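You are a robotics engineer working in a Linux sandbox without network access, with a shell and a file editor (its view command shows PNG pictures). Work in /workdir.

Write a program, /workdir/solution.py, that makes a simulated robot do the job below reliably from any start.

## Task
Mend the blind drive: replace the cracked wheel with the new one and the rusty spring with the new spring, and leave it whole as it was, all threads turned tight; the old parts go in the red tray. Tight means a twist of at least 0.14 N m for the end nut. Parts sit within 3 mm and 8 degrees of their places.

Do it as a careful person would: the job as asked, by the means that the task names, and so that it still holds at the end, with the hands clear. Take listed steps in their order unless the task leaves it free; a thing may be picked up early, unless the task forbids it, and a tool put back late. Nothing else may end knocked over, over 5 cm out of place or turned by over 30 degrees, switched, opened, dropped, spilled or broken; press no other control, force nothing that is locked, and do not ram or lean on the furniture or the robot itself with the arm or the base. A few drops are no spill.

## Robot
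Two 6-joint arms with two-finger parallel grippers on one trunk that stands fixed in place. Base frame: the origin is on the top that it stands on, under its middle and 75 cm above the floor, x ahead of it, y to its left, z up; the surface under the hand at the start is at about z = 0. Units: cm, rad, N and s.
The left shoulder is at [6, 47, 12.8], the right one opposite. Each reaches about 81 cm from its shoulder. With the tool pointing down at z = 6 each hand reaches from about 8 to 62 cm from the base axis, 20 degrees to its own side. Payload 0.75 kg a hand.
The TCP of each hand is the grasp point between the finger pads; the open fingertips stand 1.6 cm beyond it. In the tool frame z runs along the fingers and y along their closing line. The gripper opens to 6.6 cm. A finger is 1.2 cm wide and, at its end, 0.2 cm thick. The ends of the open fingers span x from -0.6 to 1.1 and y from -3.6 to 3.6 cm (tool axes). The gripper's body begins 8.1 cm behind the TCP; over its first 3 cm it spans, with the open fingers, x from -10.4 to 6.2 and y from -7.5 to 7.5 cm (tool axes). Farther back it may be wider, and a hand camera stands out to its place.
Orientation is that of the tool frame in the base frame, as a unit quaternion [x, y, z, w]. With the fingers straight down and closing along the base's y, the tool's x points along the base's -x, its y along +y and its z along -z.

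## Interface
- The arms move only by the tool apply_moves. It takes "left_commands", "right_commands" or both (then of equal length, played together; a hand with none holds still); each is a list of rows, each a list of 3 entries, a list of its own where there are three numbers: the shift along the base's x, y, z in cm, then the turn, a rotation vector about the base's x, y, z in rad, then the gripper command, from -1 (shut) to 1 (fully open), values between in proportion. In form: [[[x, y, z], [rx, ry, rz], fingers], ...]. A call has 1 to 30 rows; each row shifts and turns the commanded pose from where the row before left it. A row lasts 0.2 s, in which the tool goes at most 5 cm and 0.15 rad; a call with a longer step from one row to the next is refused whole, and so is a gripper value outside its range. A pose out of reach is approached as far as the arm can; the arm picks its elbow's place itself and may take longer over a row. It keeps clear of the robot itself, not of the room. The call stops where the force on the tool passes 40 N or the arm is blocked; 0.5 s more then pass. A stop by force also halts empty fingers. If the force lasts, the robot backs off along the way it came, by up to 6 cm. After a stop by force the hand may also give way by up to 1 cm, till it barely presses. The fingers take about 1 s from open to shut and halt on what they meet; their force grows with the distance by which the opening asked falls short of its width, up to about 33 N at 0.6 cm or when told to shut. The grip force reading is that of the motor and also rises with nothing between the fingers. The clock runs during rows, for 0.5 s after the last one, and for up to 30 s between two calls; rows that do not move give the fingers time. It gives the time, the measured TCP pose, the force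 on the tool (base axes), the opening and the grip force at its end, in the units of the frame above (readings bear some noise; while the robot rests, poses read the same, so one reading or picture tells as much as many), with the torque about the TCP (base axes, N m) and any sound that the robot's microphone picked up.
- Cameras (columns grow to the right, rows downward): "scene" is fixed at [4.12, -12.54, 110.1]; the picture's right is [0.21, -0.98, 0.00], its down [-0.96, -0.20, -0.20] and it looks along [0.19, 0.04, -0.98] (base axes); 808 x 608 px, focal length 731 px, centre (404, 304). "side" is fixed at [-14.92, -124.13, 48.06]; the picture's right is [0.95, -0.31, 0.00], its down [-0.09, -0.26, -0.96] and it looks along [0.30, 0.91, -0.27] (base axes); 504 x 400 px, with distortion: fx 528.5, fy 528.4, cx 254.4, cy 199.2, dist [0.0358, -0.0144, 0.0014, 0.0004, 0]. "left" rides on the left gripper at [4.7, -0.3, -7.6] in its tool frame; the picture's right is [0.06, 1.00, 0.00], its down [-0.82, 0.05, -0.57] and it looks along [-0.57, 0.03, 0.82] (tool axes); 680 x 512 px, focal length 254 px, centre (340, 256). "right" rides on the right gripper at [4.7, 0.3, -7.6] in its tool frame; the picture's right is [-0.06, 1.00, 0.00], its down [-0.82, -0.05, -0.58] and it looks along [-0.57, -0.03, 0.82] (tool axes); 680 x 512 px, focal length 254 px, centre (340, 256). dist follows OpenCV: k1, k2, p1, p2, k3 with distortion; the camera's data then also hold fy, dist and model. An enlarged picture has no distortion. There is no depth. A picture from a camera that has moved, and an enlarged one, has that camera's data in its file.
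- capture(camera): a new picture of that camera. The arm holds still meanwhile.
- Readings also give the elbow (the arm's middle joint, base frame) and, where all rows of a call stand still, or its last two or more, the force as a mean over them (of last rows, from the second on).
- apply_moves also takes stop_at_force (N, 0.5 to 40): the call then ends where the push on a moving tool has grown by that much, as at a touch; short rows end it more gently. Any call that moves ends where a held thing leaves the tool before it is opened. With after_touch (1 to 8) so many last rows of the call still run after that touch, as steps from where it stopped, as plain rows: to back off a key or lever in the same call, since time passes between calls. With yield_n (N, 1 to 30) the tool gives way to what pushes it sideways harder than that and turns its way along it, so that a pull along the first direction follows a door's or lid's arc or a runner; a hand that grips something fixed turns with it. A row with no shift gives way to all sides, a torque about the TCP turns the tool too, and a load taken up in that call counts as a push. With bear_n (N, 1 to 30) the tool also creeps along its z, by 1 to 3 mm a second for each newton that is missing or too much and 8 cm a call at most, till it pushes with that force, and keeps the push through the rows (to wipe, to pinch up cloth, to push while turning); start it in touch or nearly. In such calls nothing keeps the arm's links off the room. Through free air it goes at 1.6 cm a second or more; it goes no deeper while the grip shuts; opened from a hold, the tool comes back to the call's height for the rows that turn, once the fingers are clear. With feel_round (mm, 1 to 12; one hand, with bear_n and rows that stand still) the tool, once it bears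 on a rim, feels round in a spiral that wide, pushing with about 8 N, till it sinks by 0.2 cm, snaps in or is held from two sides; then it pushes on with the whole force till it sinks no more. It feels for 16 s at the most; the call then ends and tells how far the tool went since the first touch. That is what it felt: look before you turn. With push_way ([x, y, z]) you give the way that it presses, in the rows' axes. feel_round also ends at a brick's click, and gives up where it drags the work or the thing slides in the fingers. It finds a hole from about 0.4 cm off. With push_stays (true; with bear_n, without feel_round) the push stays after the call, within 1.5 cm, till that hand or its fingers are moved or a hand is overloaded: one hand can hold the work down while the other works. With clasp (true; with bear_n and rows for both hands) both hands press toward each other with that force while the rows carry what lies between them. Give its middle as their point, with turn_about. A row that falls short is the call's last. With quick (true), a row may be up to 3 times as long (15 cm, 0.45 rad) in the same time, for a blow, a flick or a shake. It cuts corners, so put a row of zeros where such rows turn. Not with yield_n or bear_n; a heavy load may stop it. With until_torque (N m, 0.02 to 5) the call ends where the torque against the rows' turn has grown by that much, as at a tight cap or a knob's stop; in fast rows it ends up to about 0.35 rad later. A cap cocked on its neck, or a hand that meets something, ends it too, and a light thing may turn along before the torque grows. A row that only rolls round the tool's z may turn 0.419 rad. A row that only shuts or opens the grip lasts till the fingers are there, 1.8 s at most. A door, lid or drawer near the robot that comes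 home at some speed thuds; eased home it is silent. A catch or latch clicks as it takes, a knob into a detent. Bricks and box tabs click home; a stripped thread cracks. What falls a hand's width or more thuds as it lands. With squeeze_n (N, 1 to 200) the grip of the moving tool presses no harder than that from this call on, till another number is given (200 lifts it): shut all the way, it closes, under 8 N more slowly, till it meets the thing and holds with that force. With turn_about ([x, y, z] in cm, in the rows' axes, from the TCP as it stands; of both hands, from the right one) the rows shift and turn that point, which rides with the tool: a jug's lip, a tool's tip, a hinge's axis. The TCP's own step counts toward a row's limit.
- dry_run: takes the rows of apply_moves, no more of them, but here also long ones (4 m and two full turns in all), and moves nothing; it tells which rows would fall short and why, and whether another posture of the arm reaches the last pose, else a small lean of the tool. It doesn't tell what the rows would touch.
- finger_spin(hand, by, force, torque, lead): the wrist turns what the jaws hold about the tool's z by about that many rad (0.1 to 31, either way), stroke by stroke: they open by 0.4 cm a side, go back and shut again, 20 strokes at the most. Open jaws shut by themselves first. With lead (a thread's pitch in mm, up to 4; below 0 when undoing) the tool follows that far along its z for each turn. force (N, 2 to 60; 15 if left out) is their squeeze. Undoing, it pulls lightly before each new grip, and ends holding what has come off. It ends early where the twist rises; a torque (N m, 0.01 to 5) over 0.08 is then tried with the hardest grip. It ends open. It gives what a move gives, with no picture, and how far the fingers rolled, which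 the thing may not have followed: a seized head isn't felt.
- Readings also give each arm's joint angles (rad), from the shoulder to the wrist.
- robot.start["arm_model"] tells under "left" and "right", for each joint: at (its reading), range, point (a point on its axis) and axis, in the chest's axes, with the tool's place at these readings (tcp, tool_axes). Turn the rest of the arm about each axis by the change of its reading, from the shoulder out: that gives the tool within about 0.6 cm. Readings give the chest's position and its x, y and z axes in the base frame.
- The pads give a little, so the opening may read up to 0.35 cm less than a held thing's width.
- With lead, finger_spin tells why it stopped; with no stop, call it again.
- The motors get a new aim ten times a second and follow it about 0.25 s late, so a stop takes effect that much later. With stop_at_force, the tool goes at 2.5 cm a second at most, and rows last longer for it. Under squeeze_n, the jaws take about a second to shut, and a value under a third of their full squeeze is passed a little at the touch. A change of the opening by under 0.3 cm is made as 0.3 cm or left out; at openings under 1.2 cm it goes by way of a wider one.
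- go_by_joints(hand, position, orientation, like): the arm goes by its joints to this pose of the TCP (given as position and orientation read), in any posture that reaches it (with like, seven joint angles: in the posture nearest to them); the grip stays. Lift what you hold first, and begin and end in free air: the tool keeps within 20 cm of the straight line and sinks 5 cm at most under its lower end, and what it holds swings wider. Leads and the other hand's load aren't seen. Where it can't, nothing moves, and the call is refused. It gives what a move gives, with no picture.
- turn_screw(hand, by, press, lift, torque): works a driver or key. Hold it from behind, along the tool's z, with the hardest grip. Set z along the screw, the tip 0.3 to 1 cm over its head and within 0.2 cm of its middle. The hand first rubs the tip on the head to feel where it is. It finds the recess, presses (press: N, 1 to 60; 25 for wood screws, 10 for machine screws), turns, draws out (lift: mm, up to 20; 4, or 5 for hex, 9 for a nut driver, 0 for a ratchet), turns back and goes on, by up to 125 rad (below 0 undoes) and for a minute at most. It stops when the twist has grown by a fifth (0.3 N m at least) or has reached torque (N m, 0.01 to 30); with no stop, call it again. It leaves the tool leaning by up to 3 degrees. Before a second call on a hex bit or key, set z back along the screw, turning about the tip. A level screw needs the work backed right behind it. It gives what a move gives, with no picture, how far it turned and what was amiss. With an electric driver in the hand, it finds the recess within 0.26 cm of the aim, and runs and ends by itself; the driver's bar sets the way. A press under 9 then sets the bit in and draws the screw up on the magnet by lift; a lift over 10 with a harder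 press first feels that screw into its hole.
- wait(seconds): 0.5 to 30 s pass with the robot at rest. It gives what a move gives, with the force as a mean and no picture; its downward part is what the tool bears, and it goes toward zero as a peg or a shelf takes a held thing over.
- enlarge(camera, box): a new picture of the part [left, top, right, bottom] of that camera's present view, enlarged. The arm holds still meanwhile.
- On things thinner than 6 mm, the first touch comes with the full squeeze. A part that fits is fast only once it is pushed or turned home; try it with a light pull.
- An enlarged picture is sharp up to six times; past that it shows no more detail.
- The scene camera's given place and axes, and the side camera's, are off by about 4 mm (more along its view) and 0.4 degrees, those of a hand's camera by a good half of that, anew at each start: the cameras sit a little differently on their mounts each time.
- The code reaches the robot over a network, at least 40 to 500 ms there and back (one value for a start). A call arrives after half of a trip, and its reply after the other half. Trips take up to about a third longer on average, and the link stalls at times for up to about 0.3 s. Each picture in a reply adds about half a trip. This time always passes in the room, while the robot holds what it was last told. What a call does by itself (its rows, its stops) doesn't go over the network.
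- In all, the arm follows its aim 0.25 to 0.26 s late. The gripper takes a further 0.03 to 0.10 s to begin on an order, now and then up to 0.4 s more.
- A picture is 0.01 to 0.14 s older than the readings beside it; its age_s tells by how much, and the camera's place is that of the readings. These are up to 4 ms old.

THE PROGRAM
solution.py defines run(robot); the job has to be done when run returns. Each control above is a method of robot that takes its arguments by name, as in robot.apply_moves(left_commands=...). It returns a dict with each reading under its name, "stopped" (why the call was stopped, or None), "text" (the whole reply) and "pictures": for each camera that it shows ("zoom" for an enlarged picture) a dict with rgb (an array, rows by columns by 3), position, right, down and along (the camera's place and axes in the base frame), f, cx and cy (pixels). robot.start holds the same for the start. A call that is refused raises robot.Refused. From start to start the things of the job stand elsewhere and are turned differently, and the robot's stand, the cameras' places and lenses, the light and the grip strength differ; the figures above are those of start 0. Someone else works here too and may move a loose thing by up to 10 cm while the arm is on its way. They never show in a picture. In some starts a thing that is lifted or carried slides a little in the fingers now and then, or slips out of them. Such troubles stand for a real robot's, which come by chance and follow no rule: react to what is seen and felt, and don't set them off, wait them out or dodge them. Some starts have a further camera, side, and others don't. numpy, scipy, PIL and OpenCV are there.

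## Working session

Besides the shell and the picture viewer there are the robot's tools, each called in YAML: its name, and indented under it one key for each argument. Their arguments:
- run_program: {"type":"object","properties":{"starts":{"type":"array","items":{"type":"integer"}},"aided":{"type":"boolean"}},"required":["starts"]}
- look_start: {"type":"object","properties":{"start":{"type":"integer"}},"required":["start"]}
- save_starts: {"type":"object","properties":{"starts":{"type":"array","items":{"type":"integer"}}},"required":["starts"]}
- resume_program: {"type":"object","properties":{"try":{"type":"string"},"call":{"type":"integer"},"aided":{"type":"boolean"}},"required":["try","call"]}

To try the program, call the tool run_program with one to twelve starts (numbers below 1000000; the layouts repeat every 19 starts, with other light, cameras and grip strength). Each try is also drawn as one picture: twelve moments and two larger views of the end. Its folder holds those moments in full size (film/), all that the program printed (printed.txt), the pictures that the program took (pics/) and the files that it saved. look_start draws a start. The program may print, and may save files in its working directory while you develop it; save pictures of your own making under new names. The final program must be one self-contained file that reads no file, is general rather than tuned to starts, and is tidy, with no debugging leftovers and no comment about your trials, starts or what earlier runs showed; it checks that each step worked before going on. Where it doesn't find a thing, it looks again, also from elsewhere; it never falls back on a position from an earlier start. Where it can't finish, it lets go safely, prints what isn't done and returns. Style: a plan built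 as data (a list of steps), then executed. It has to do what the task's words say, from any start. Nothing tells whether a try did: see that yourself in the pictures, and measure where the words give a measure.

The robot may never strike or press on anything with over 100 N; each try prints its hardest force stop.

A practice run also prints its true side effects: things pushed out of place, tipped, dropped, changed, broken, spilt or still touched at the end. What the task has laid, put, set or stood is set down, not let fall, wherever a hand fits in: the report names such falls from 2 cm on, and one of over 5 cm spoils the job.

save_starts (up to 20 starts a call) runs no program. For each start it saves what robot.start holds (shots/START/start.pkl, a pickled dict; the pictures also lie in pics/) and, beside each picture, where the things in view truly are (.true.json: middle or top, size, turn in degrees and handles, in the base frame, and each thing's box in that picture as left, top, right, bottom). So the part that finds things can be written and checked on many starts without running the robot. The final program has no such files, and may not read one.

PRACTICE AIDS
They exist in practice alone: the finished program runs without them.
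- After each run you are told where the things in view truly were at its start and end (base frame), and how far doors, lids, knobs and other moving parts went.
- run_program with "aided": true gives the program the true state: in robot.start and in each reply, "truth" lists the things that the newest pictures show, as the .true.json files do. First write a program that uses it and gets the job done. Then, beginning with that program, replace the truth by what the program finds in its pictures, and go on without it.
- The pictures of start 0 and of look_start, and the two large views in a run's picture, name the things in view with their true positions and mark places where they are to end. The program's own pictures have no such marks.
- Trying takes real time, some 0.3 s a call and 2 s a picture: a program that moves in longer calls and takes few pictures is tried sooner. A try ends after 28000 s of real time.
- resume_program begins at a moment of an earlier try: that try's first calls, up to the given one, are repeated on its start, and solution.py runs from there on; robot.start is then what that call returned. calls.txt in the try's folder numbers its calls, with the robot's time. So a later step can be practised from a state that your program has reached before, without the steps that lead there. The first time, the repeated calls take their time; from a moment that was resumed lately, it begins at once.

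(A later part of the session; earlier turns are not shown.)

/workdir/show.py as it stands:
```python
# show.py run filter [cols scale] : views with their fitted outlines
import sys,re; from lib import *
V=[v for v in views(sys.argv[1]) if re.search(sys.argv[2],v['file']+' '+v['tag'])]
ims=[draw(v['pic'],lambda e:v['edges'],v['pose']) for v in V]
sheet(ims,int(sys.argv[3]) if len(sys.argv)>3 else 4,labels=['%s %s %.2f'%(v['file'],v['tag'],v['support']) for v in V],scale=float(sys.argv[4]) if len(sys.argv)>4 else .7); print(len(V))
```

```bash
cd /workdir && cat runs/014_start2/printed.txt | head -60; wc runs/014_start2/trace.txt; tail -150 runs/014_start2/trace.txt | cut -c1-220
```

```text
[0 0s] end nut pin -> table
[5 10s] end nut pin -> table
[6 10s] end nut pin -> table
[77 162s] end nut hand -> table
[89 189s] brass collar pin -> table
[101 211s] brass collar hand -> table
[114 235s] tube adapter pin -> table
[128 261s] tube adapter hand -> table
[139 281s] rusty spring pin -> tray
[152 304s] rusty spring hand -> tray
[164 328s] rusty spring table -> tray
[176 358s] rusty spring hand -> tray
[188 380s] cracked wheel pin -> tray
[205 423s] cracked wheel hand -> tray
[216 442s] cracked wheel table -> tray
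[225 467s] cracked wheel hand -> tray
[237 489s] new wheel unknown -> pin
[241 499s] new wheel table -> pin
[249 513s] new wheel hand -> pin
[273 555s] new wheel likely pin -> pin
[275 556s] new spring unknown -> pin
[279 568s] new spring table -> pin
[290 587s] new spring hand -> pin
[311 623s] new spring likely pin -> pin
[313 624s] tube adapter table -> pin
[321 641s] tube adapter hand -> pin
[343 677s] tube adapter likely pin -> pin
[345 679s] brass collar table -> pin
[353 697s] brass collar hand -> pin
[372 729s] brass collar likely pin -> pin
[374 730s] end nut table -> pin
[382 747s] end nut hand -> pin
[397 771s] end nut likely pin -> pin
[399 773s] end nut pin -> tight
   STOP 467 stopped in row 22 (left hand): the torque grew by the amount asked; the commanded pose is now the measured one
The blind drive is mended.
  538  9942 47606 runs/014_start2/trace.txt
[353] ===== brass collar hand -> pin
[354] l move [35.27 11.4  16.51]  miss [  2.   -1.3 -11.6   0.8   0.6   0.2] F [-5.  5. -1.] open 2.52
[355]    see block 0.89 256 at [35.29 11.32  0.61] tilt [ 0.1 -0.1] off [-0.1 -0.2  0.1  0.1  0.1  0. ]
[355]    see brass collar see_in_hand 0.89 238 at [35.5  11.26 13.5 ] tilt [ 0.3 -0.4] off [ 0.5  0.3 -0.2 -0.3 -0.4 -0. ]
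[356] l move [35.23 11.36 14.05]  miss [ 0.4  0.4  0.1 -0.1 -0.1 -0. ] F [ 5. -4.  0.] open 2.52
[357] l move [35.23 11.36 13.45]  miss [-0.7  1.6 -2.6 -0.  -0.1  0. ] F [ 2. -1.  1.] open 2.52
[358]    see block 0.93 235 at [35.29 11.35  0.56] tilt [ 0.4 -0.2] off [ 0.4 -0.1 -0.4  0.2  0.4 -0. ]
[358]    see brass collar see_in_hand 0.90 238 at [35.18 11.52 11.35] tilt [0.1 0.2] off [-0.   0.   0.  -0.1  0.1 -0. ]
[359] l move [35.25 11.35 13.24]  miss [-0.3  1.2  2.   0.1 -0.1  0. ] F [-3.  6. -2.] open 2.52
[360] l move [35.25 11.35 13.04]  miss [-0.4 -1.4 -0.7  0.  -0.  -0. ] F [-1.  1.  0.] open 2.52
[361] l move [35.25 11.35 12.94]  miss [-0.4 -1.2  0.1  0.1  0.1 -0.1] F [ 3. -5. -0.] open 2.52
[362] l move [35.25 11.35 12.94]  miss [-0.1 -0.2  0.2  0.2  0.  -0. ] F [ 3. -3. -1.] open 2.52
[363] l move [35.25 11.35 12.32] touch miss [ 0.2  0.5 -1.3 -0.2  0.1 -0.1] F [-1. -0.  1.] open 2.52
[364] l move [35.25 11.35 11.68] touch miss [-0.7 -1.   1.2 -0.2  0.1  0. ] F [ 0. -0.  2.] open 2.52
[365] l move [35.25 11.35 11.04] touch miss [ 0.1 -0.8  0.9 -0.2 -0.2  0. ] F [ 0. -1.  1.] open 2.52
[366] l move [35.25 11.35 10.4 ] touch miss [ 1.1 -0.5  1.   0.   0.2  0. ] F [-0. -0.  2.] open 2.52
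[367] l move [35.25 11.35 10.18] touch miss [ 0.8 -0.7  1.1 -0.   0.1  0.1] F [ 4. -3. -1.] open 2.52
[368] l move [35.25 11.35  9.85] touch miss [ 0.7 -0.8  2.6 -0.2 -0.2  0. ] F [ 3. -3.  2.] open 2.52
[369] l move [35.25 11.35  9.53] touch miss [ 0.6 -0.8  5.8 -0.5 -0.4  0.1] F [ 0.  0. 11.] open 2.52
[371] l fingers (3.8,) 3.82
[372] l move [35.38 11.2  13.51]  miss [-0.4  0.5 -1.8  0.  -0.1 -0.1] F [-0.  0. -3.] open 3.82
[372] ===== brass collar likely pin -> pin
[373] l move [35.33 11.31 14.11]  miss [ 0.3  0.5  1.  -0.2  0.1  0. ] F [-4.  5. -2.] open 6.6
[374]    see block 0.93 360 at [35.35 11.28  0.6 ] tilt [-0.1  0.1] off [ 0.1 -0.2  0.  -0.1 -0.1  0. ]
[374]    see brass collar see_on_pin 0.79 204 at [35.32 11.26  8.26] tilt [-0.2  0.5] off [-0.9  0.5  0.1 -0.5 -0.2  0. ]
[374] ===== end nut table -> pin
[375] l move [28.42 23.86  7.  ]  miss [ 1.1  0.3  4.1 -0.4 -0.2  0.2] F [ 0. -1.  2.] open 6.6
[376]    see end nut inspect 0.79 197 at [28.54 23.82  0.57] tilt [-3.3  3.8] off [ 1.2 -0.5  0.5 -3.8 -3.3 -1. ]
[377] l move [28.54 23.82  4.3 ]  miss [-1.2  0.1 -0.3  0.2  0.4 -0.2] F [-1.  0.  1.] open 4.06
[378] l move [28.54 23.82  3.25]  miss [ 0.3 -1.3  0.5  0.   0.1 -0.2] F [ 0. -1.  1.] open 4.06
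[379] l move [28.54 23.82  2.65]  miss [ 0.2 -0.7  1.  -0.  -0.  -0.2] F [-0. -2.  1.] open 4.06
[380] l move [28.54 23.82  2.35]  miss [ 0.5  0.4  0.5 -0.2  0.1  0.3] F [ 1. -1.  2.] open 4.06
[381] l fingers (0,) 2.73
[382] l move [28.51 23.93  6.23]  miss [ 0.9 -0.9  0.7 -0.3 -0.3  0. ] F [ 0.  0. -3.] open 2.73
[382] ===== end nut hand -> pin
[383] l move [35.28 11.4  16.38]  miss [ 1.3 -0.4 -6.   0.4  0.2 -0.3] F [-4.  5. -2.] open 2.7
[384]    see block 0.93 267 at [35.35 11.33  0.66] tilt [-0.5 -0.3] off [-0.7 -0.3  0.6  0.3 -0.5  0. ]
[384]    see end nut see_in_hand 0.71 143 at [35.36 11.41 13.95] tilt [ 1.4 -2. ] off [-0.2  1.2 -1.5  1.7  1.1 -2. ]
[385] l move [35.25 11.34 13.99]  miss [-0.3 -0.2 -0.2 -0.   0.1  0.2] F [ 5. -4.  2.] open 2.7
[386] l move [35.25 11.34 13.39]  miss [ 0.2 -0.5  0.6 -0.2 -0.1 -0.1] F [ 0. -1.  1.] open 2.7
[387]    see block 0.95 248 at [35.32 11.31  0.57] tilt [ 0.3 -0.2] off [ 0.5 -0.3 -0.3  0.2  0.3 -0. ]
[387]    see end nut see_in_hand 0.78 155 at [35.25 11.31 11.63] tilt [-0.1 -0.2] off [ 0.   0.2  0.   0.3 -0.1  0.3]
[388] l move [35.25 11.34 13.18]  miss [-0.4  0.1 -1.5 -0.2  0.2  0. ] F [ 1. -1.  2.] open 2.7
[389] l move [35.25 11.34 12.98]  miss [-0.2 -0.2  0.2 -0.2  0.1  0. ] F [-0.  1.  0.] open 2.7
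[390] l move [35.25 11.34 12.88]  miss [-0.3 -0.5  0.2 -0.1  0.1  0. ] F [ 2. -0.  1.] open 2.7
[391] l move [35.25 11.34 12.49] touch miss [-0.3 -0.5  1.  -0.1 -0.1  0.1] F [1. 0. 3.] open 2.7
[392] l move [35.25 11.34 12.08] touch miss [ 0.1  0.5 -0.5 -0.2 -0.2  0.1] F [-1. -1.  3.] open 2.7
[393] l move [35.25 11.34 11.75] touch miss [ 0.2  0.4  1.1  0.  -0.1  0. ] F [ 0. -1.  6.] open 2.7
[394] l move [35.25 11.34 11.46] touch miss [ 0.2  0.4  3.9 -0.1 -0.2  0. ] F [ 1. -1. 10.] open 2.7
[396] l fingers (4.0,) 4.0
[397] l move [35.27 11.35 13.51]  miss [ 0.4  1.  -0.5  0.3 -0.1  0.4] F [ 0. -1. -2.] open 4.0
[397] ===== end nut likely pin -> pin
[398] l move [35.31 11.31 14.11]  miss [-1.3 -0.2  0.7 -0.1 -0.2 -0.1] F [-4.  4. -1.] open 6.6
[399]    see block 0.91 315 at [35.29 11.31  0.61] tilt [-0.1  0.1] off [-0.3  0.2  0.1 -0.1 -0.1 -0. ]
[399]    see end nut see_on_pin 0.82 204 at [35.26 11.37 10.09] tilt [-0.   0.3] off [-0.5  0.1  0.3 -0.3 -0.  -0.3]
[399] ===== end nut pin -> tight
[401] l move [35.29 11.33 14.11]  miss [ 0.6 -0.4 -0.4  0.2  0.1  0. ] F [-0. -1.  2.] open 6.6
[402]    see block 0.85 305 at [35.34 11.33  0.61] tilt [-0.  -0.1] off [ 0.5 -0.1  0.1  0.1 -0.   0. ]
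[402]    see end nut see_on_pin 0.72 184 at [35.32 11.32  9.99] tilt [-0.3  0.6] off [ 0.2 -0.4  0.1 -0.6 -0.3  0.2]
[403] l move [35.33 11.32 13.42]  miss [ 0.5 -1.1 -0.4  0.3  0.3  0.2] F [ 0. -1.  1.] open 4.08
[404] l move [35.33 11.32 12.52]  miss [ 0.5 -0.6  0.5  0.  -0.1  0.2] F [ 3. -4.  2.] open 4.08
[405] l move [35.33 11.32 12.02]  miss [ 0.4  0.   0.6  0.1 -0.2  0. ] F [ 0. -1.  1.] open 4.08
[406] l move [35.33 11.32 11.82]  miss [-0.7  0.6 -2.   0.1  0.2  0.1] F [ 1. -2.  2.] open 4.08
[407] l move [35.33 11.32 11.82]  miss [ 0.1 -0.2 -0.5 -0.1 -0.  -0.2] F [-3.  5. -2.] open 4.08
[408] l fingers (0,) 2.76
[409] l move [35.31 11.27 11.73] touch miss [ 0.   0.   0.8 -0.1 -0.1  0. ] F [ 1. -2.  9.] open 2.76
[410] l roll -5.60 to -2.793 went [-0.1 -0.1 -1. ] twist -0.083 F [ 1. -0.  4.] open 2.76 False
[411] l fingers (4.1,) 4.06
[412] l roll 5.59 to 2.787 went [-1.2  2.7 -4.8] twist 0.070 F [-2.  2.  1.] open 4.06 False
[413]    see block 0.86 237 at [35.34 11.32  0.59] tilt [-0.1  0. ] off [ 0.1 -0.  -0.1 -0.  -0.1 -0. ]
[413]    see end nut see_on_pin 0.83 209 at [35.33 11.32  9.86] tilt [-0.2  0.5] off [ 0.  -0.  -0.1 -0.5 -0.2 -1.1]
[414] l move [35.33 11.32 11.69]  miss [-0.7  0.2 -2.2  0.2  0.1 -0.1] F [-4.  4. -1.] open 4.06
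[415] l move [35.33 11.32 11.69]  miss [-0.3 -0.4 -1.1 -0.1 -0.1 -0.1] F [ 1. -0. -2.] open 4.06
[416] l fingers (0,) 2.76
[417] l move [35.29 11.32 11.55] touch miss [ 0.   0.1  0.7 -0.1  0.1  0.1] F [ 3. -5.  1.] open 2.76
[418] l roll -5.60 to -2.792 went [-0.9 -0.1 -1. ] twist -0.091 F [ 2. -5.  1.] open 2.76 False
[419] l fingers (4.1,) 4.06
[420] l roll 5.59 to 2.786 went [-0.6  2.7 -0.4] twist 0.041 F [ 2. -2.  1.] open 4.06 False
[421]    see block 0.85 243 at [35.31 11.37  0.6 ] tilt [-0.1  0. ] off [-0.4  0.6 -0.  -0.  -0.1 -0. ]
[421]    see end nut see_on_pin 0.85 210 at [35.29 11.37  9.75] tilt [-0.1  0.5] off [-0.  -0.  -0.1 -0.5 -0.1 -0.3]
[422] l move [35.3  11.38 11.58]  miss [-0.2  1.   2.4  0.   0.1 -0.4] F [-4.  4. -1.] open 4.06
[423] l move [35.3  11.38 11.58]  miss [-1.1  1.9 -1.8  0.2  0.1  0.2] F [0. 0. 1.] open 4.06
[424] l move [35.3  11.38 11.58]  miss [-0.6  0.1 -0.3  0.1  0.  -0.1] F [-3.  4. -2.] open 4.06
[425] l fingers (0,) 2.68
[426] l move [35.25 11.36 11.48] touch miss [ 0.   0.   0.7  0.  -0.   0. ] F [-1.  2.  4.] open 2.68
[427] l roll -5.60 to -2.792 went [-0.3 -0.4 -1.1] twist -0.092 F [-1.  1.  4.] open 2.68 False
[428] l fingers (4.1,) 4.08
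[429] l roll 5.60 to 2.786 went [-1.3  0.9 -2. ] twist 0.050 F [-2.  2.  0.] open 4.08 False
[430]    see block 0.86 247 at [35.31 11.35  0.6 ] tilt [-0.1  0. ] off [ 0.1 -0.2  0.  -0.  -0.1 -0. ]
[430]    see end nut see_on_pin 0.88 217 at [35.3  11.35  9.63] tilt [0.  0.4] off [ 0.   0.  -0.  -0.4  0.1  8.6]
[431] l move [35.31 11.35 11.46]  miss [ 0.1 -1.5  0.6 -0.  -0.1 -0.2] F [-2.  2. -3.] open 4.08
[432] l move [35.31 11.35 11.46]  miss [ 0.7 -0.4  2.4 -0.4 -0.3  0.2] F [ 3. -5. -0.] open 4.08
[433] l move [35.31 11.35 11.46]  miss [0.1 1.  0.6 0.1 0.  0.2] F [ 1. -1.  1.] open 4.08
[434] l fingers (0,) 2.76
[435] l move [35.26 11.41 11.41] touch miss [-0.3 -0.1  0.9 -0.1 -0.2 -0.1] F [ 1. -0.  5.] open 2.76
[436] l roll -5.60 to -2.801 went [-0.4 -0.4 -1.1] twist -0.083 F [-1.  1.  4.] open 2.76 False
[437] l fingers (4.1,) 4.16
[438] l roll 5.60 to 2.785 went [-1.7  1.6 -1.3] twist 0.060 F [-0.  0.  0.] open 4.16 False
[439]    see block 0.86 247 at [35.26 11.41  0.6 ] tilt [-0.  0.] off [-0.5  0.6  0.  -0.  -0.  -0. ]
[439]    see end nut see_on_pin 0.88 217 at [35.25 11.41  9.52] tilt [-0.1  0.4] off [-0.   0.  -0.  -0.4 -0.1 -1.4]
[440] l move [35.26 11.41 11.35]  miss [-0.6 -0.9 -0.5  0.2  0.2  0. ] F [-2.  2. -2.] open 4.16
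[441] l move [35.26 11.41 11.35]  miss [-0.8 -0.5  1.4 -0.1 -0.1  0. ] F [ 3. -4.  1.] open 4.16
[442] l move [35.26 11.41 11.35]  miss [-0.9  0.2 -0.6  0.1 -0.   0. ] F [ 1. -2.  2.] open 4.16
[443] l fingers (0,) 2.76
[444] l move [35.18 11.52 11.17] touch miss [ 0.   0.   0.7  0.  -0.   0. ] F [ 1. -1.  5.] open 2.76
[445] l roll -5.60 to -2.802 went [-1.6  0.  -1.2] twist -0.122 F [-1. -0.  4.] open 2.76 False
[446] l fingers (4.1,) 4.06
[447] l roll 5.60 to 2.784 went [ 0.3  0.6 -1.6] twist 0.051 F [1. 1. 0.] open 4.06 False
[448]    see block 0.89 247 at [35.22 11.47  0.59] tilt [-0.  0.] off [-0.4  0.7 -0.1 -0.  -0.  -0. ]
[448]    see end nut see_on_pin 0.78 184 at [35.21 11.48  9.4 ] tilt [-0.1  0.3] off [ 0.   0.  -0.  -0.3 -0.1 -0.7]
[449] l move [35.22 11.47 11.23]  miss [ 1.4 -0.7  2.6  0.1  0.1 -0. ] F [ 0. -0. -2.] open 4.06
[450] l move [35.22 11.47 11.23]  miss [ 1.3 -1.9  4.5 -0.4 -0.1 -0. ] F [ 5. -5.  0.] open 4.06
[451] l move [35.22 11.47 11.23]  miss [-0.1 -0.3  0.2 -0.3 -0.1  0.1] F [ 2. -2.  1.] open 4.06
[452] l fingers (0,) 2.7
[453] l move [35.17 11.49 11.11] touch miss [ 0.  -0.   0.8 -0.2 -0.   0. ] F [ 2. -2.  6.] open 2.7
[456] l roll -5.60 to -2.789 went [-0.8 -0.2 -1.5] twist -0.121 F [ 2. -1.  5.] open 2.68 False
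[457] l fingers (4.1,) 4.08
[458] l roll 5.59 to 2.784 went [-0.4  0.8 -0.6] twist 0.071 F [-1.  1. -0.] open 4.08 False
[459]    see block 0.86 248 at [35.22 11.49  0.6 ] tilt [ 0. -0.] off [ 0.   0.1 -0.   0.   0.  -0.1]
[459]    see end nut see_on_pin 0.84 187 at [35.21 11.49  9.29] tilt [0.1 0.3] off [-0.1  0.   0.  -0.3  0.1 -2.2]
[460] l move [35.22 11.48 11.12]  miss [-0.7  0.8 -1.  -0.   0.  -0.4] F [-4.  4. -2.] open 4.08
[461] l move [35.22 11.48 11.12]  miss [ 0.8  0.3  1.3  0.2 -0.1  0.2] F [-2.  4. -0.] open 4.08
[462] l move [35.22 11.48 11.12]  miss [-0.1  1.7 -2.5  0.2 -0.  -0.1] F [ 2. -3.  1.] open 4.08
[463] l move [35.22 11.48 11.12]  miss [-0.6  0.8 -0.   0.1  0.2 -0.1] F [-4.  5. -1.] open 4.08
[464] l fingers (0,) 2.76
[465] l move [35.14 11.48 11.08] touch miss [ 0.   0.   0.7 -0.1 -0.1  0.1] F [ 2. -2.  8.] open 2.76
[467] l roll -5.60 to -1.305 went [-0.2 -1.4 -1. ] twist 0.299 F [-1.  2. -0.] open 2.76 True
[468] l fingers (4.1,) 4.06
[470] l roll 1.79 to 0.503 went [ 2.  -2.3 -4. ] twist 0.059 F [1. 1. 1.] open 4.06 False
[471]    see block 0.98 286 at [35.16 11.5   0.6 ] tilt [-0.1  0.1] off [-0.7  0.3  0.  -0.1 -0.1  0.1]
[471]    see end nut see_on_pin 0.72 157 at [35.15 11.53  9.22] tilt [ 0.  -0.2] off [ 0.1 -0.   0.1  0.2  0.  -1.7]
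[472] l move [35.16 11.52 11.05]  miss [ 0.6 -1.2 -7.8 -0.5 -0.4  0.3] F [-4.  3. -0.] open 4.06
[473] l move [35.16 11.52 11.05]  miss [-0.9  0.6 -2.   0.4  0.4  0.4] F [-1.  0. -2.] open 4.06
[474] l move [35.16 11.52 11.05]  miss [ 0.1  0.9 -1.4  0.4  0.2  0.4] F [-1.  2. -2.] open 4.06
[475] l move [35.16 11.52 11.05]  miss [ 0.6 -0.2 -2.1  0.   0.1  0.1] F [ 4. -5.  1.] open 4.06
[476] l fingers (0,) 2.7
[477] l roll -0.02 to 0.489 went [0.1 0.  0. ] twist -0.278 F [ 4. -5.  1.] open 2.7 False
[478] l roll -0.02 to 0.466 went [-0.1  0.1  0. ] twist -0.257 F [ 4. -4.  2.] open 2.68 False
[479] l roll -0.02 to 0.447 went [-0.1  0.   0.1] twist -0.253 F [ 1. -2. -1.] open 2.68 False
[480] l roll -0.02 to 0.417 went [-0.4  0.2 -0. ] twist -0.270 F [ 2. -2. -0.] open 2.68 False
[481] l roll -0.02 to 0.404 went [ 0.  -0.  -0.1] twist -0.279 F [ 3. -4. -0.] open 2.68 False
[482] l roll -0.02 to 0.382 went [-0.  0. -0.] twist -0.278 F [ 4. -4. -0.] open 2.68 False
[483] l roll -0.02 to 0.352 went [-0.1 -0.1  0.2] twist -0.277 F [ 3. -4. -1.] open 2.68 False
[484] l roll -0.02 to 0.334 went [0.  0.1 0. ] twist -0.318 F [ 3. -3. -0.] open 2.68 False
[485] l roll -0.02 to 0.312 went [0. 0. 0.] twist -0.310 F [ 4. -3. -1.] open 2.68 False
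[486] l roll -0.02 to 0.293 went [-0.1  0.   0. ] twist -0.429 F [ 3. -4.  0.] open 2.68 False
[488] l fingers (np.float64(3.88),) 3.9
[489] l move [35.11 11.47 16.5 ] touch miss [-0.1  0.6 -1.6 -0.   0.  -0.2] F [-0. -0. -3.] open 3.9
[490] l fingers (np.float64(5.1),) 5.1
[491] l move [27.75 43.71 21.  ]  miss [-1.2 -0.3  4.6  0.  -1.1 -0.3] F [ 3. -2.  1.] open 5.1
```

```bash
cd /workdir && grep -n "spring" runs/014_start2/trace.txt | cut -c1-200; echo; sed -n '/\[279\] =====/,/\[313\] =====/p' runs/014_start2/trace.txt | cut -c1-170; cat tmp/s4.py; python3 show.py 014_start2 spring 4 .7
```

```text
152:[139] ===== rusty spring pin -> tray
155:[141]    see rusty spring see_on_pin 0.75 100 at [35.27 11.4   5.92] tilt [-0.4 -0. ] off [ 0.2 -0.2 -0.3  0.  -0.4  0. ]
167:[152]    see rusty spring see_in_hand 0.66 77 at [35.41 11.34 14.22] tilt [-0. -0.] off [ 1.6 -0.7 -1.7  0.1 -0.1  0. ]
168:[152] ===== rusty spring hand -> tray
179:[164]    see rusty spring inspect 0.57 97 at [29.17 -2.03  0.65] tilt [0.1 0.2] off [-1.4  1.2  3.1 -0.2  0.1  0. ]
180:[164] ===== rusty spring table -> tray
186:[170]    see rusty spring inspect 0.74 125 at [28.83 -1.98  0.57] tilt [0.2 0.3] off [-3.3  0.5 -0.8 -0.3  0.2  0. ]
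193:[176] ===== rusty spring hand -> tray
204:[188]    see rusty spring inspect 0.62 106 at [ 24.06 -14.26   1.06] tilt [0.3 0. ] off [ 0.2 -1.1  1.3 -0.   0.3 -0. ]
300:[275] ===== new spring unknown -> pin
303:[279]    see new spring inspect 0.71 122 at [36.91 25.24  0.39] tilt [0.1 0.2] off [-4.8  0.1 -1.8 -0.2  0.1 -0. ]
304:[279] ===== new spring table -> pin
306:[281]    see new spring inspect 0.75 129 at [36.92 25.25  0.41] tilt [0.2 0.1] off [ 0.   0.1  0.1 -0.1  0.2  0. ]
316:[290] ===== new spring hand -> pin
319:[292]    see new spring see_in_hand 0.77 91 at [35.12 11.38 14.25] tilt [ 0.1 -0.2] off [ 0.6  0.3  2.2 -0.2 -0.   0. ]
323:[295]    see new spring see_in_hand 0.72 83 at [35.24 11.31 11.63] tilt [-0.1  0.1] off [ 0.  -0.1 -0.1  0.  -0.1  0. ]
339:[311] ===== new spring likely pin -> pin
342:[313]    see new spring see_on_pin 0.80 106 at [35.33 11.22  5.75] tilt [-0.4 -0.2] off [-0.6 -0.4 -1.7  0.2 -0.4 -0. ]

[279] ===== new spring table -> pin
[280] l move [36.91 25.24  7.  ]  miss [-0.4 -0.2  1.3  0.2  0.1  0.1] F [-2.  0. -3.] open 6.6
[281]    see new spring inspect 0.75 129 at [36.92 25.25  0.41] tilt [0.2 0.1] off [ 0.   0.1  0.1 -0.1  0.2  0. ]
[282] l move [36.92 25.25  4.34]  miss [ 1.3 -0.5  0.5  0.1  0.3 -0. ] F [ 0. -1.  2.] open 3.12
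[283] l move [36.92 25.25  3.44]  miss [ 1.7 -0.4 -0.1 -0.1 -0.1  0. ] F [2. 1. 2.] open 3.12
[284] l move [36.92 25.25  2.84]  miss [-0.6  0.2 -1.7  0.  -0.   0. ] F [0. 0. 2.] open 3.12
[285] l move [36.92 25.25  2.54]  miss [ 0.6 -1.   0.8 -0.3 -0.2  0. ] F [-1.  1.  0.] open 3.12
[286] l move [36.92 25.25  2.54]  miss [ 0.9 -1.3  0.  -0.5 -0.4  0. ] F [ 0. -1.  2.] open 3.12
[287] l move [36.92 25.25  2.54]  miss [-1.4  0.2 -0.1 -0.1  0.1  0. ] F [-1.  1.  1.] open 3.12
[288] l move [36.92 25.25  2.54]  miss [-1.6  0.2 -0.1  0.1  0.4  0. ] F [-2.  3.  0.] open 3.12
[289] l fingers (0,) 1.72
[290] l move [36.91 25.19  6.56]  miss [ 0.5 -1.1  1.2  0.   0.1 -0.4] F [ 0.  1. -2.] open 1.72
[290] ===== new spring hand -> pin
[291] l move [35.29 11.28 16.52]  miss [-1.  -0.4 -3.6  0.3  0.1 -0.3] F [-3.  5. -2.] open 1.72
[292]    see block 0.94 312 at [35.25 11.36  0.61] tilt [ 0.1 -0. ] off [-0.   0.2  0.1  0.   0.1 -0. ]
[292]    see new spring see_in_hand 0.77 91 at [35.12 11.38 14.25] tilt [ 0.1 -0.2] off [ 0.6  0.3  2.2 -0.2 -0.   0. ]
[293] l move [35.21 11.26 14.11]  miss [ 0.4 -1.  -0.2  0.2 -0.1 -0. ] F [ 0. -1.  2.] open 1.72
[294] l move [35.21 11.26 13.51]  miss [ 0.6 -0.7  0.3 -0.2 -0.   0. ] F [ 3. -3.  0.] open 1.72
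[295]    see block 0.93 255 at [35.2  11.36  0.57] tilt [ 0.4 -0.2] off [ 0.3 -0.2 -0.3  0.2  0.4 -0. ]
[295]    see new spring see_in_hand 0.72 83 at [35.24 11.31 11.63] tilt [-0.1  0.1] off [ 0.  -0.1 -0.1  0.  -0.1  0. ]
[296] l move [35.23 11.26 13.32]  miss [-1.1  1.  -2.1  0.1  0.2  0. ] F [ 0. -2.  2.] open 1.72
[297] l move [35.23 11.26 13.12]  miss [-0.6  0.5 -0.2 -0.   0.   0. ] F [-4.  3. -2.] open 1.72
[298] l move [35.23 11.26 13.02]  miss [ 0.1  0.2  0.9 -0.1 -0.1  0. ] F [-2.  4. -1.] open 1.72
[299] l move [35.23 11.26 12.41] touch miss [ 0.9 -0.3  0.8 -0.1 -0.3  0. ] F [ 0. -1.  2.] open 1.72
[300] l move [35.23 11.26 11.71] touch miss [ 0.9 -0.2  1.1 -0.1 -0.3 -0.1] F [ 1. -0.  2.] open 1.72
[301] l move [35.23 11.26 11.01] touch miss [ 0.7 -0.8  2.  -0.2 -0.  -0.1] F [-0. -1.  1.] open 1.72
[302] l move [35.23 11.26 10.3 ] touch miss [ 0.7 -0.3  1.4 -0.1 -0.2  0. ] F [0. 0. 0.] open 1.72
[303] l move [35.23 11.26  9.6 ] touch miss [ 0.4 -0.2  0.7 -0.1 -0.2  0.1] F [ 1. -0.  2.] open 1.72
[304] l move [35.23 11.26  8.9 ] touch miss [ 1.1 -0.6  1.8 -0.1 -0.2 -0.1] F [2. 0. 1.] open 1.72
[305] l move [35.23 11.26  8.19] touch miss [ 0.3 -0.   1.3 -0.1 -0.2  0. ] F [ 2. -0.  2.] open 1.72
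[306] l move [35.23 11.26  7.99] touch miss [ 0.2 -0.5 -0.3  0.1 -0.1 -0.2] F [1. 1. 2.] open 1.72
[307] l move [35.23 11.26  7.66] touch miss [ 0.5 -0.6  2.6  0.1 -0.1 -0.1] F [ 1. -1.  7.] open 1.72
[308] l move [35.23 11.26  7.33] touch miss [ 0.8 -0.7  5.3 -0.1 -0.4  0. ] F [-0. -1. 12.] open 1.72
[310] l fingers (3.0,) 3.02
[311] l move [35.36 11.15 13.51]  miss [ 1.5 -1.1 -1.2  0.1 -0.2 -0.1] F [-1.  1. -2.] open 3.02
[311] ===== new spring likely pin -> pin
[312] l move [35.25 11.34 14.11]  miss [ 0.9  0.9  0.4 -0.1  0.   0.1] F [ 3. -6.  0.] open 6.6
[313]    see block 0.92 393 at [35.3  11.33  0.59] tilt [-0.1  0.1] off [ 0.3  0.  -0.1 -0.1 -0.1  0. ]
[313]    see new spring see_on_pin 0.80 106 at [35.33 11.22  5.75] tilt [-0.4 -0.2] off [-0.6 -0.4 -1.7  0.2 -0.4 -0. ]
[313] ===== tube adapter table -> pin
import sys; sys.path.insert(0,'/workdir'); sys.path.insert(0,'/workdir/tmp')
from s2 import *
from s3 import crop
def ridge(self,guesses,reach,off=.16):
    g=self.tone.mean(-1); out=[]
    a=(np.arange(60)+.5)/60*2*np.pi; k=1.58/7/2/np.pi
    C=np.c_[.79*np.cos(a),.79*np.sin(a),1.69-.2257+k*a+.03]
    for T in guesses:
        px=self.project(apply(T,C)); n=unit(np.gradient(px,axis=0))[:,::-1]*[1,-1]
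        view=inv(self.camera)@T; mid=apply(view,C.mean(0)); s=self.focal/mid[2]; span=int(reach*s)+1
        d=np.stack(np.meshgrid(np.arange(-span,span+1.),np.arange(-span,span+1.)),-1).reshape(-1,1,2)
        c,i,o=[self.sample(g,d+px+n*e*s) for e in(0,off,-off)]
        sc=(np.tanh((c-i)/SC)+np.tanh((c-o)/SC)).mean(1)/2; b=sc.argmax()
        ray=mid+np.r_[d[b,0],0]/s
        out.append((sc[b],self.camera@shift(*(ray-mid))@view))
    return sorted(out,key=lambda m:-m[0])
SC=float(sys.argv[2])
ims=[];L=[]
for v in V:
    p=v['pic'].coarser(float(sys.argv[1]),v['pose'][:3,3]); o=helix(others=others(v),per=48); T=v['pose']
    top=T@shift(z=1.65); ax=p.camera[:3,0]; ray=unit(top[:3,3]-p.camera[:3,3])
    G=[shift(*top[:3,3]+z*ray)@pose(rot(ax*t))@spin(y)@shift(z=-1.65) for t in np.arange(-5,6)*.1 for y in np.arange(6)*np.pi/3 for z in(-.4,0,.4)]
    t0=time.time(); F=ridge(p,G,.6); T=F[0][1]
    best={}
    for s,f in F: best.setdefault(int(round(np.degrees(np.cross([0,0,1],f[:3,2])@ax))),s)
    print(v['file'],v['tag'],' '.join('%d:%.2f'%x for x in sorted(best.items())),T[:3,3],'old',v['pose'][:3,3],'%.1fs'%(time.time()-t0))
    ims.append(crop(v,o,T)); L.append(v['file'])
sheet(ims,4,labels=L)
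10
```

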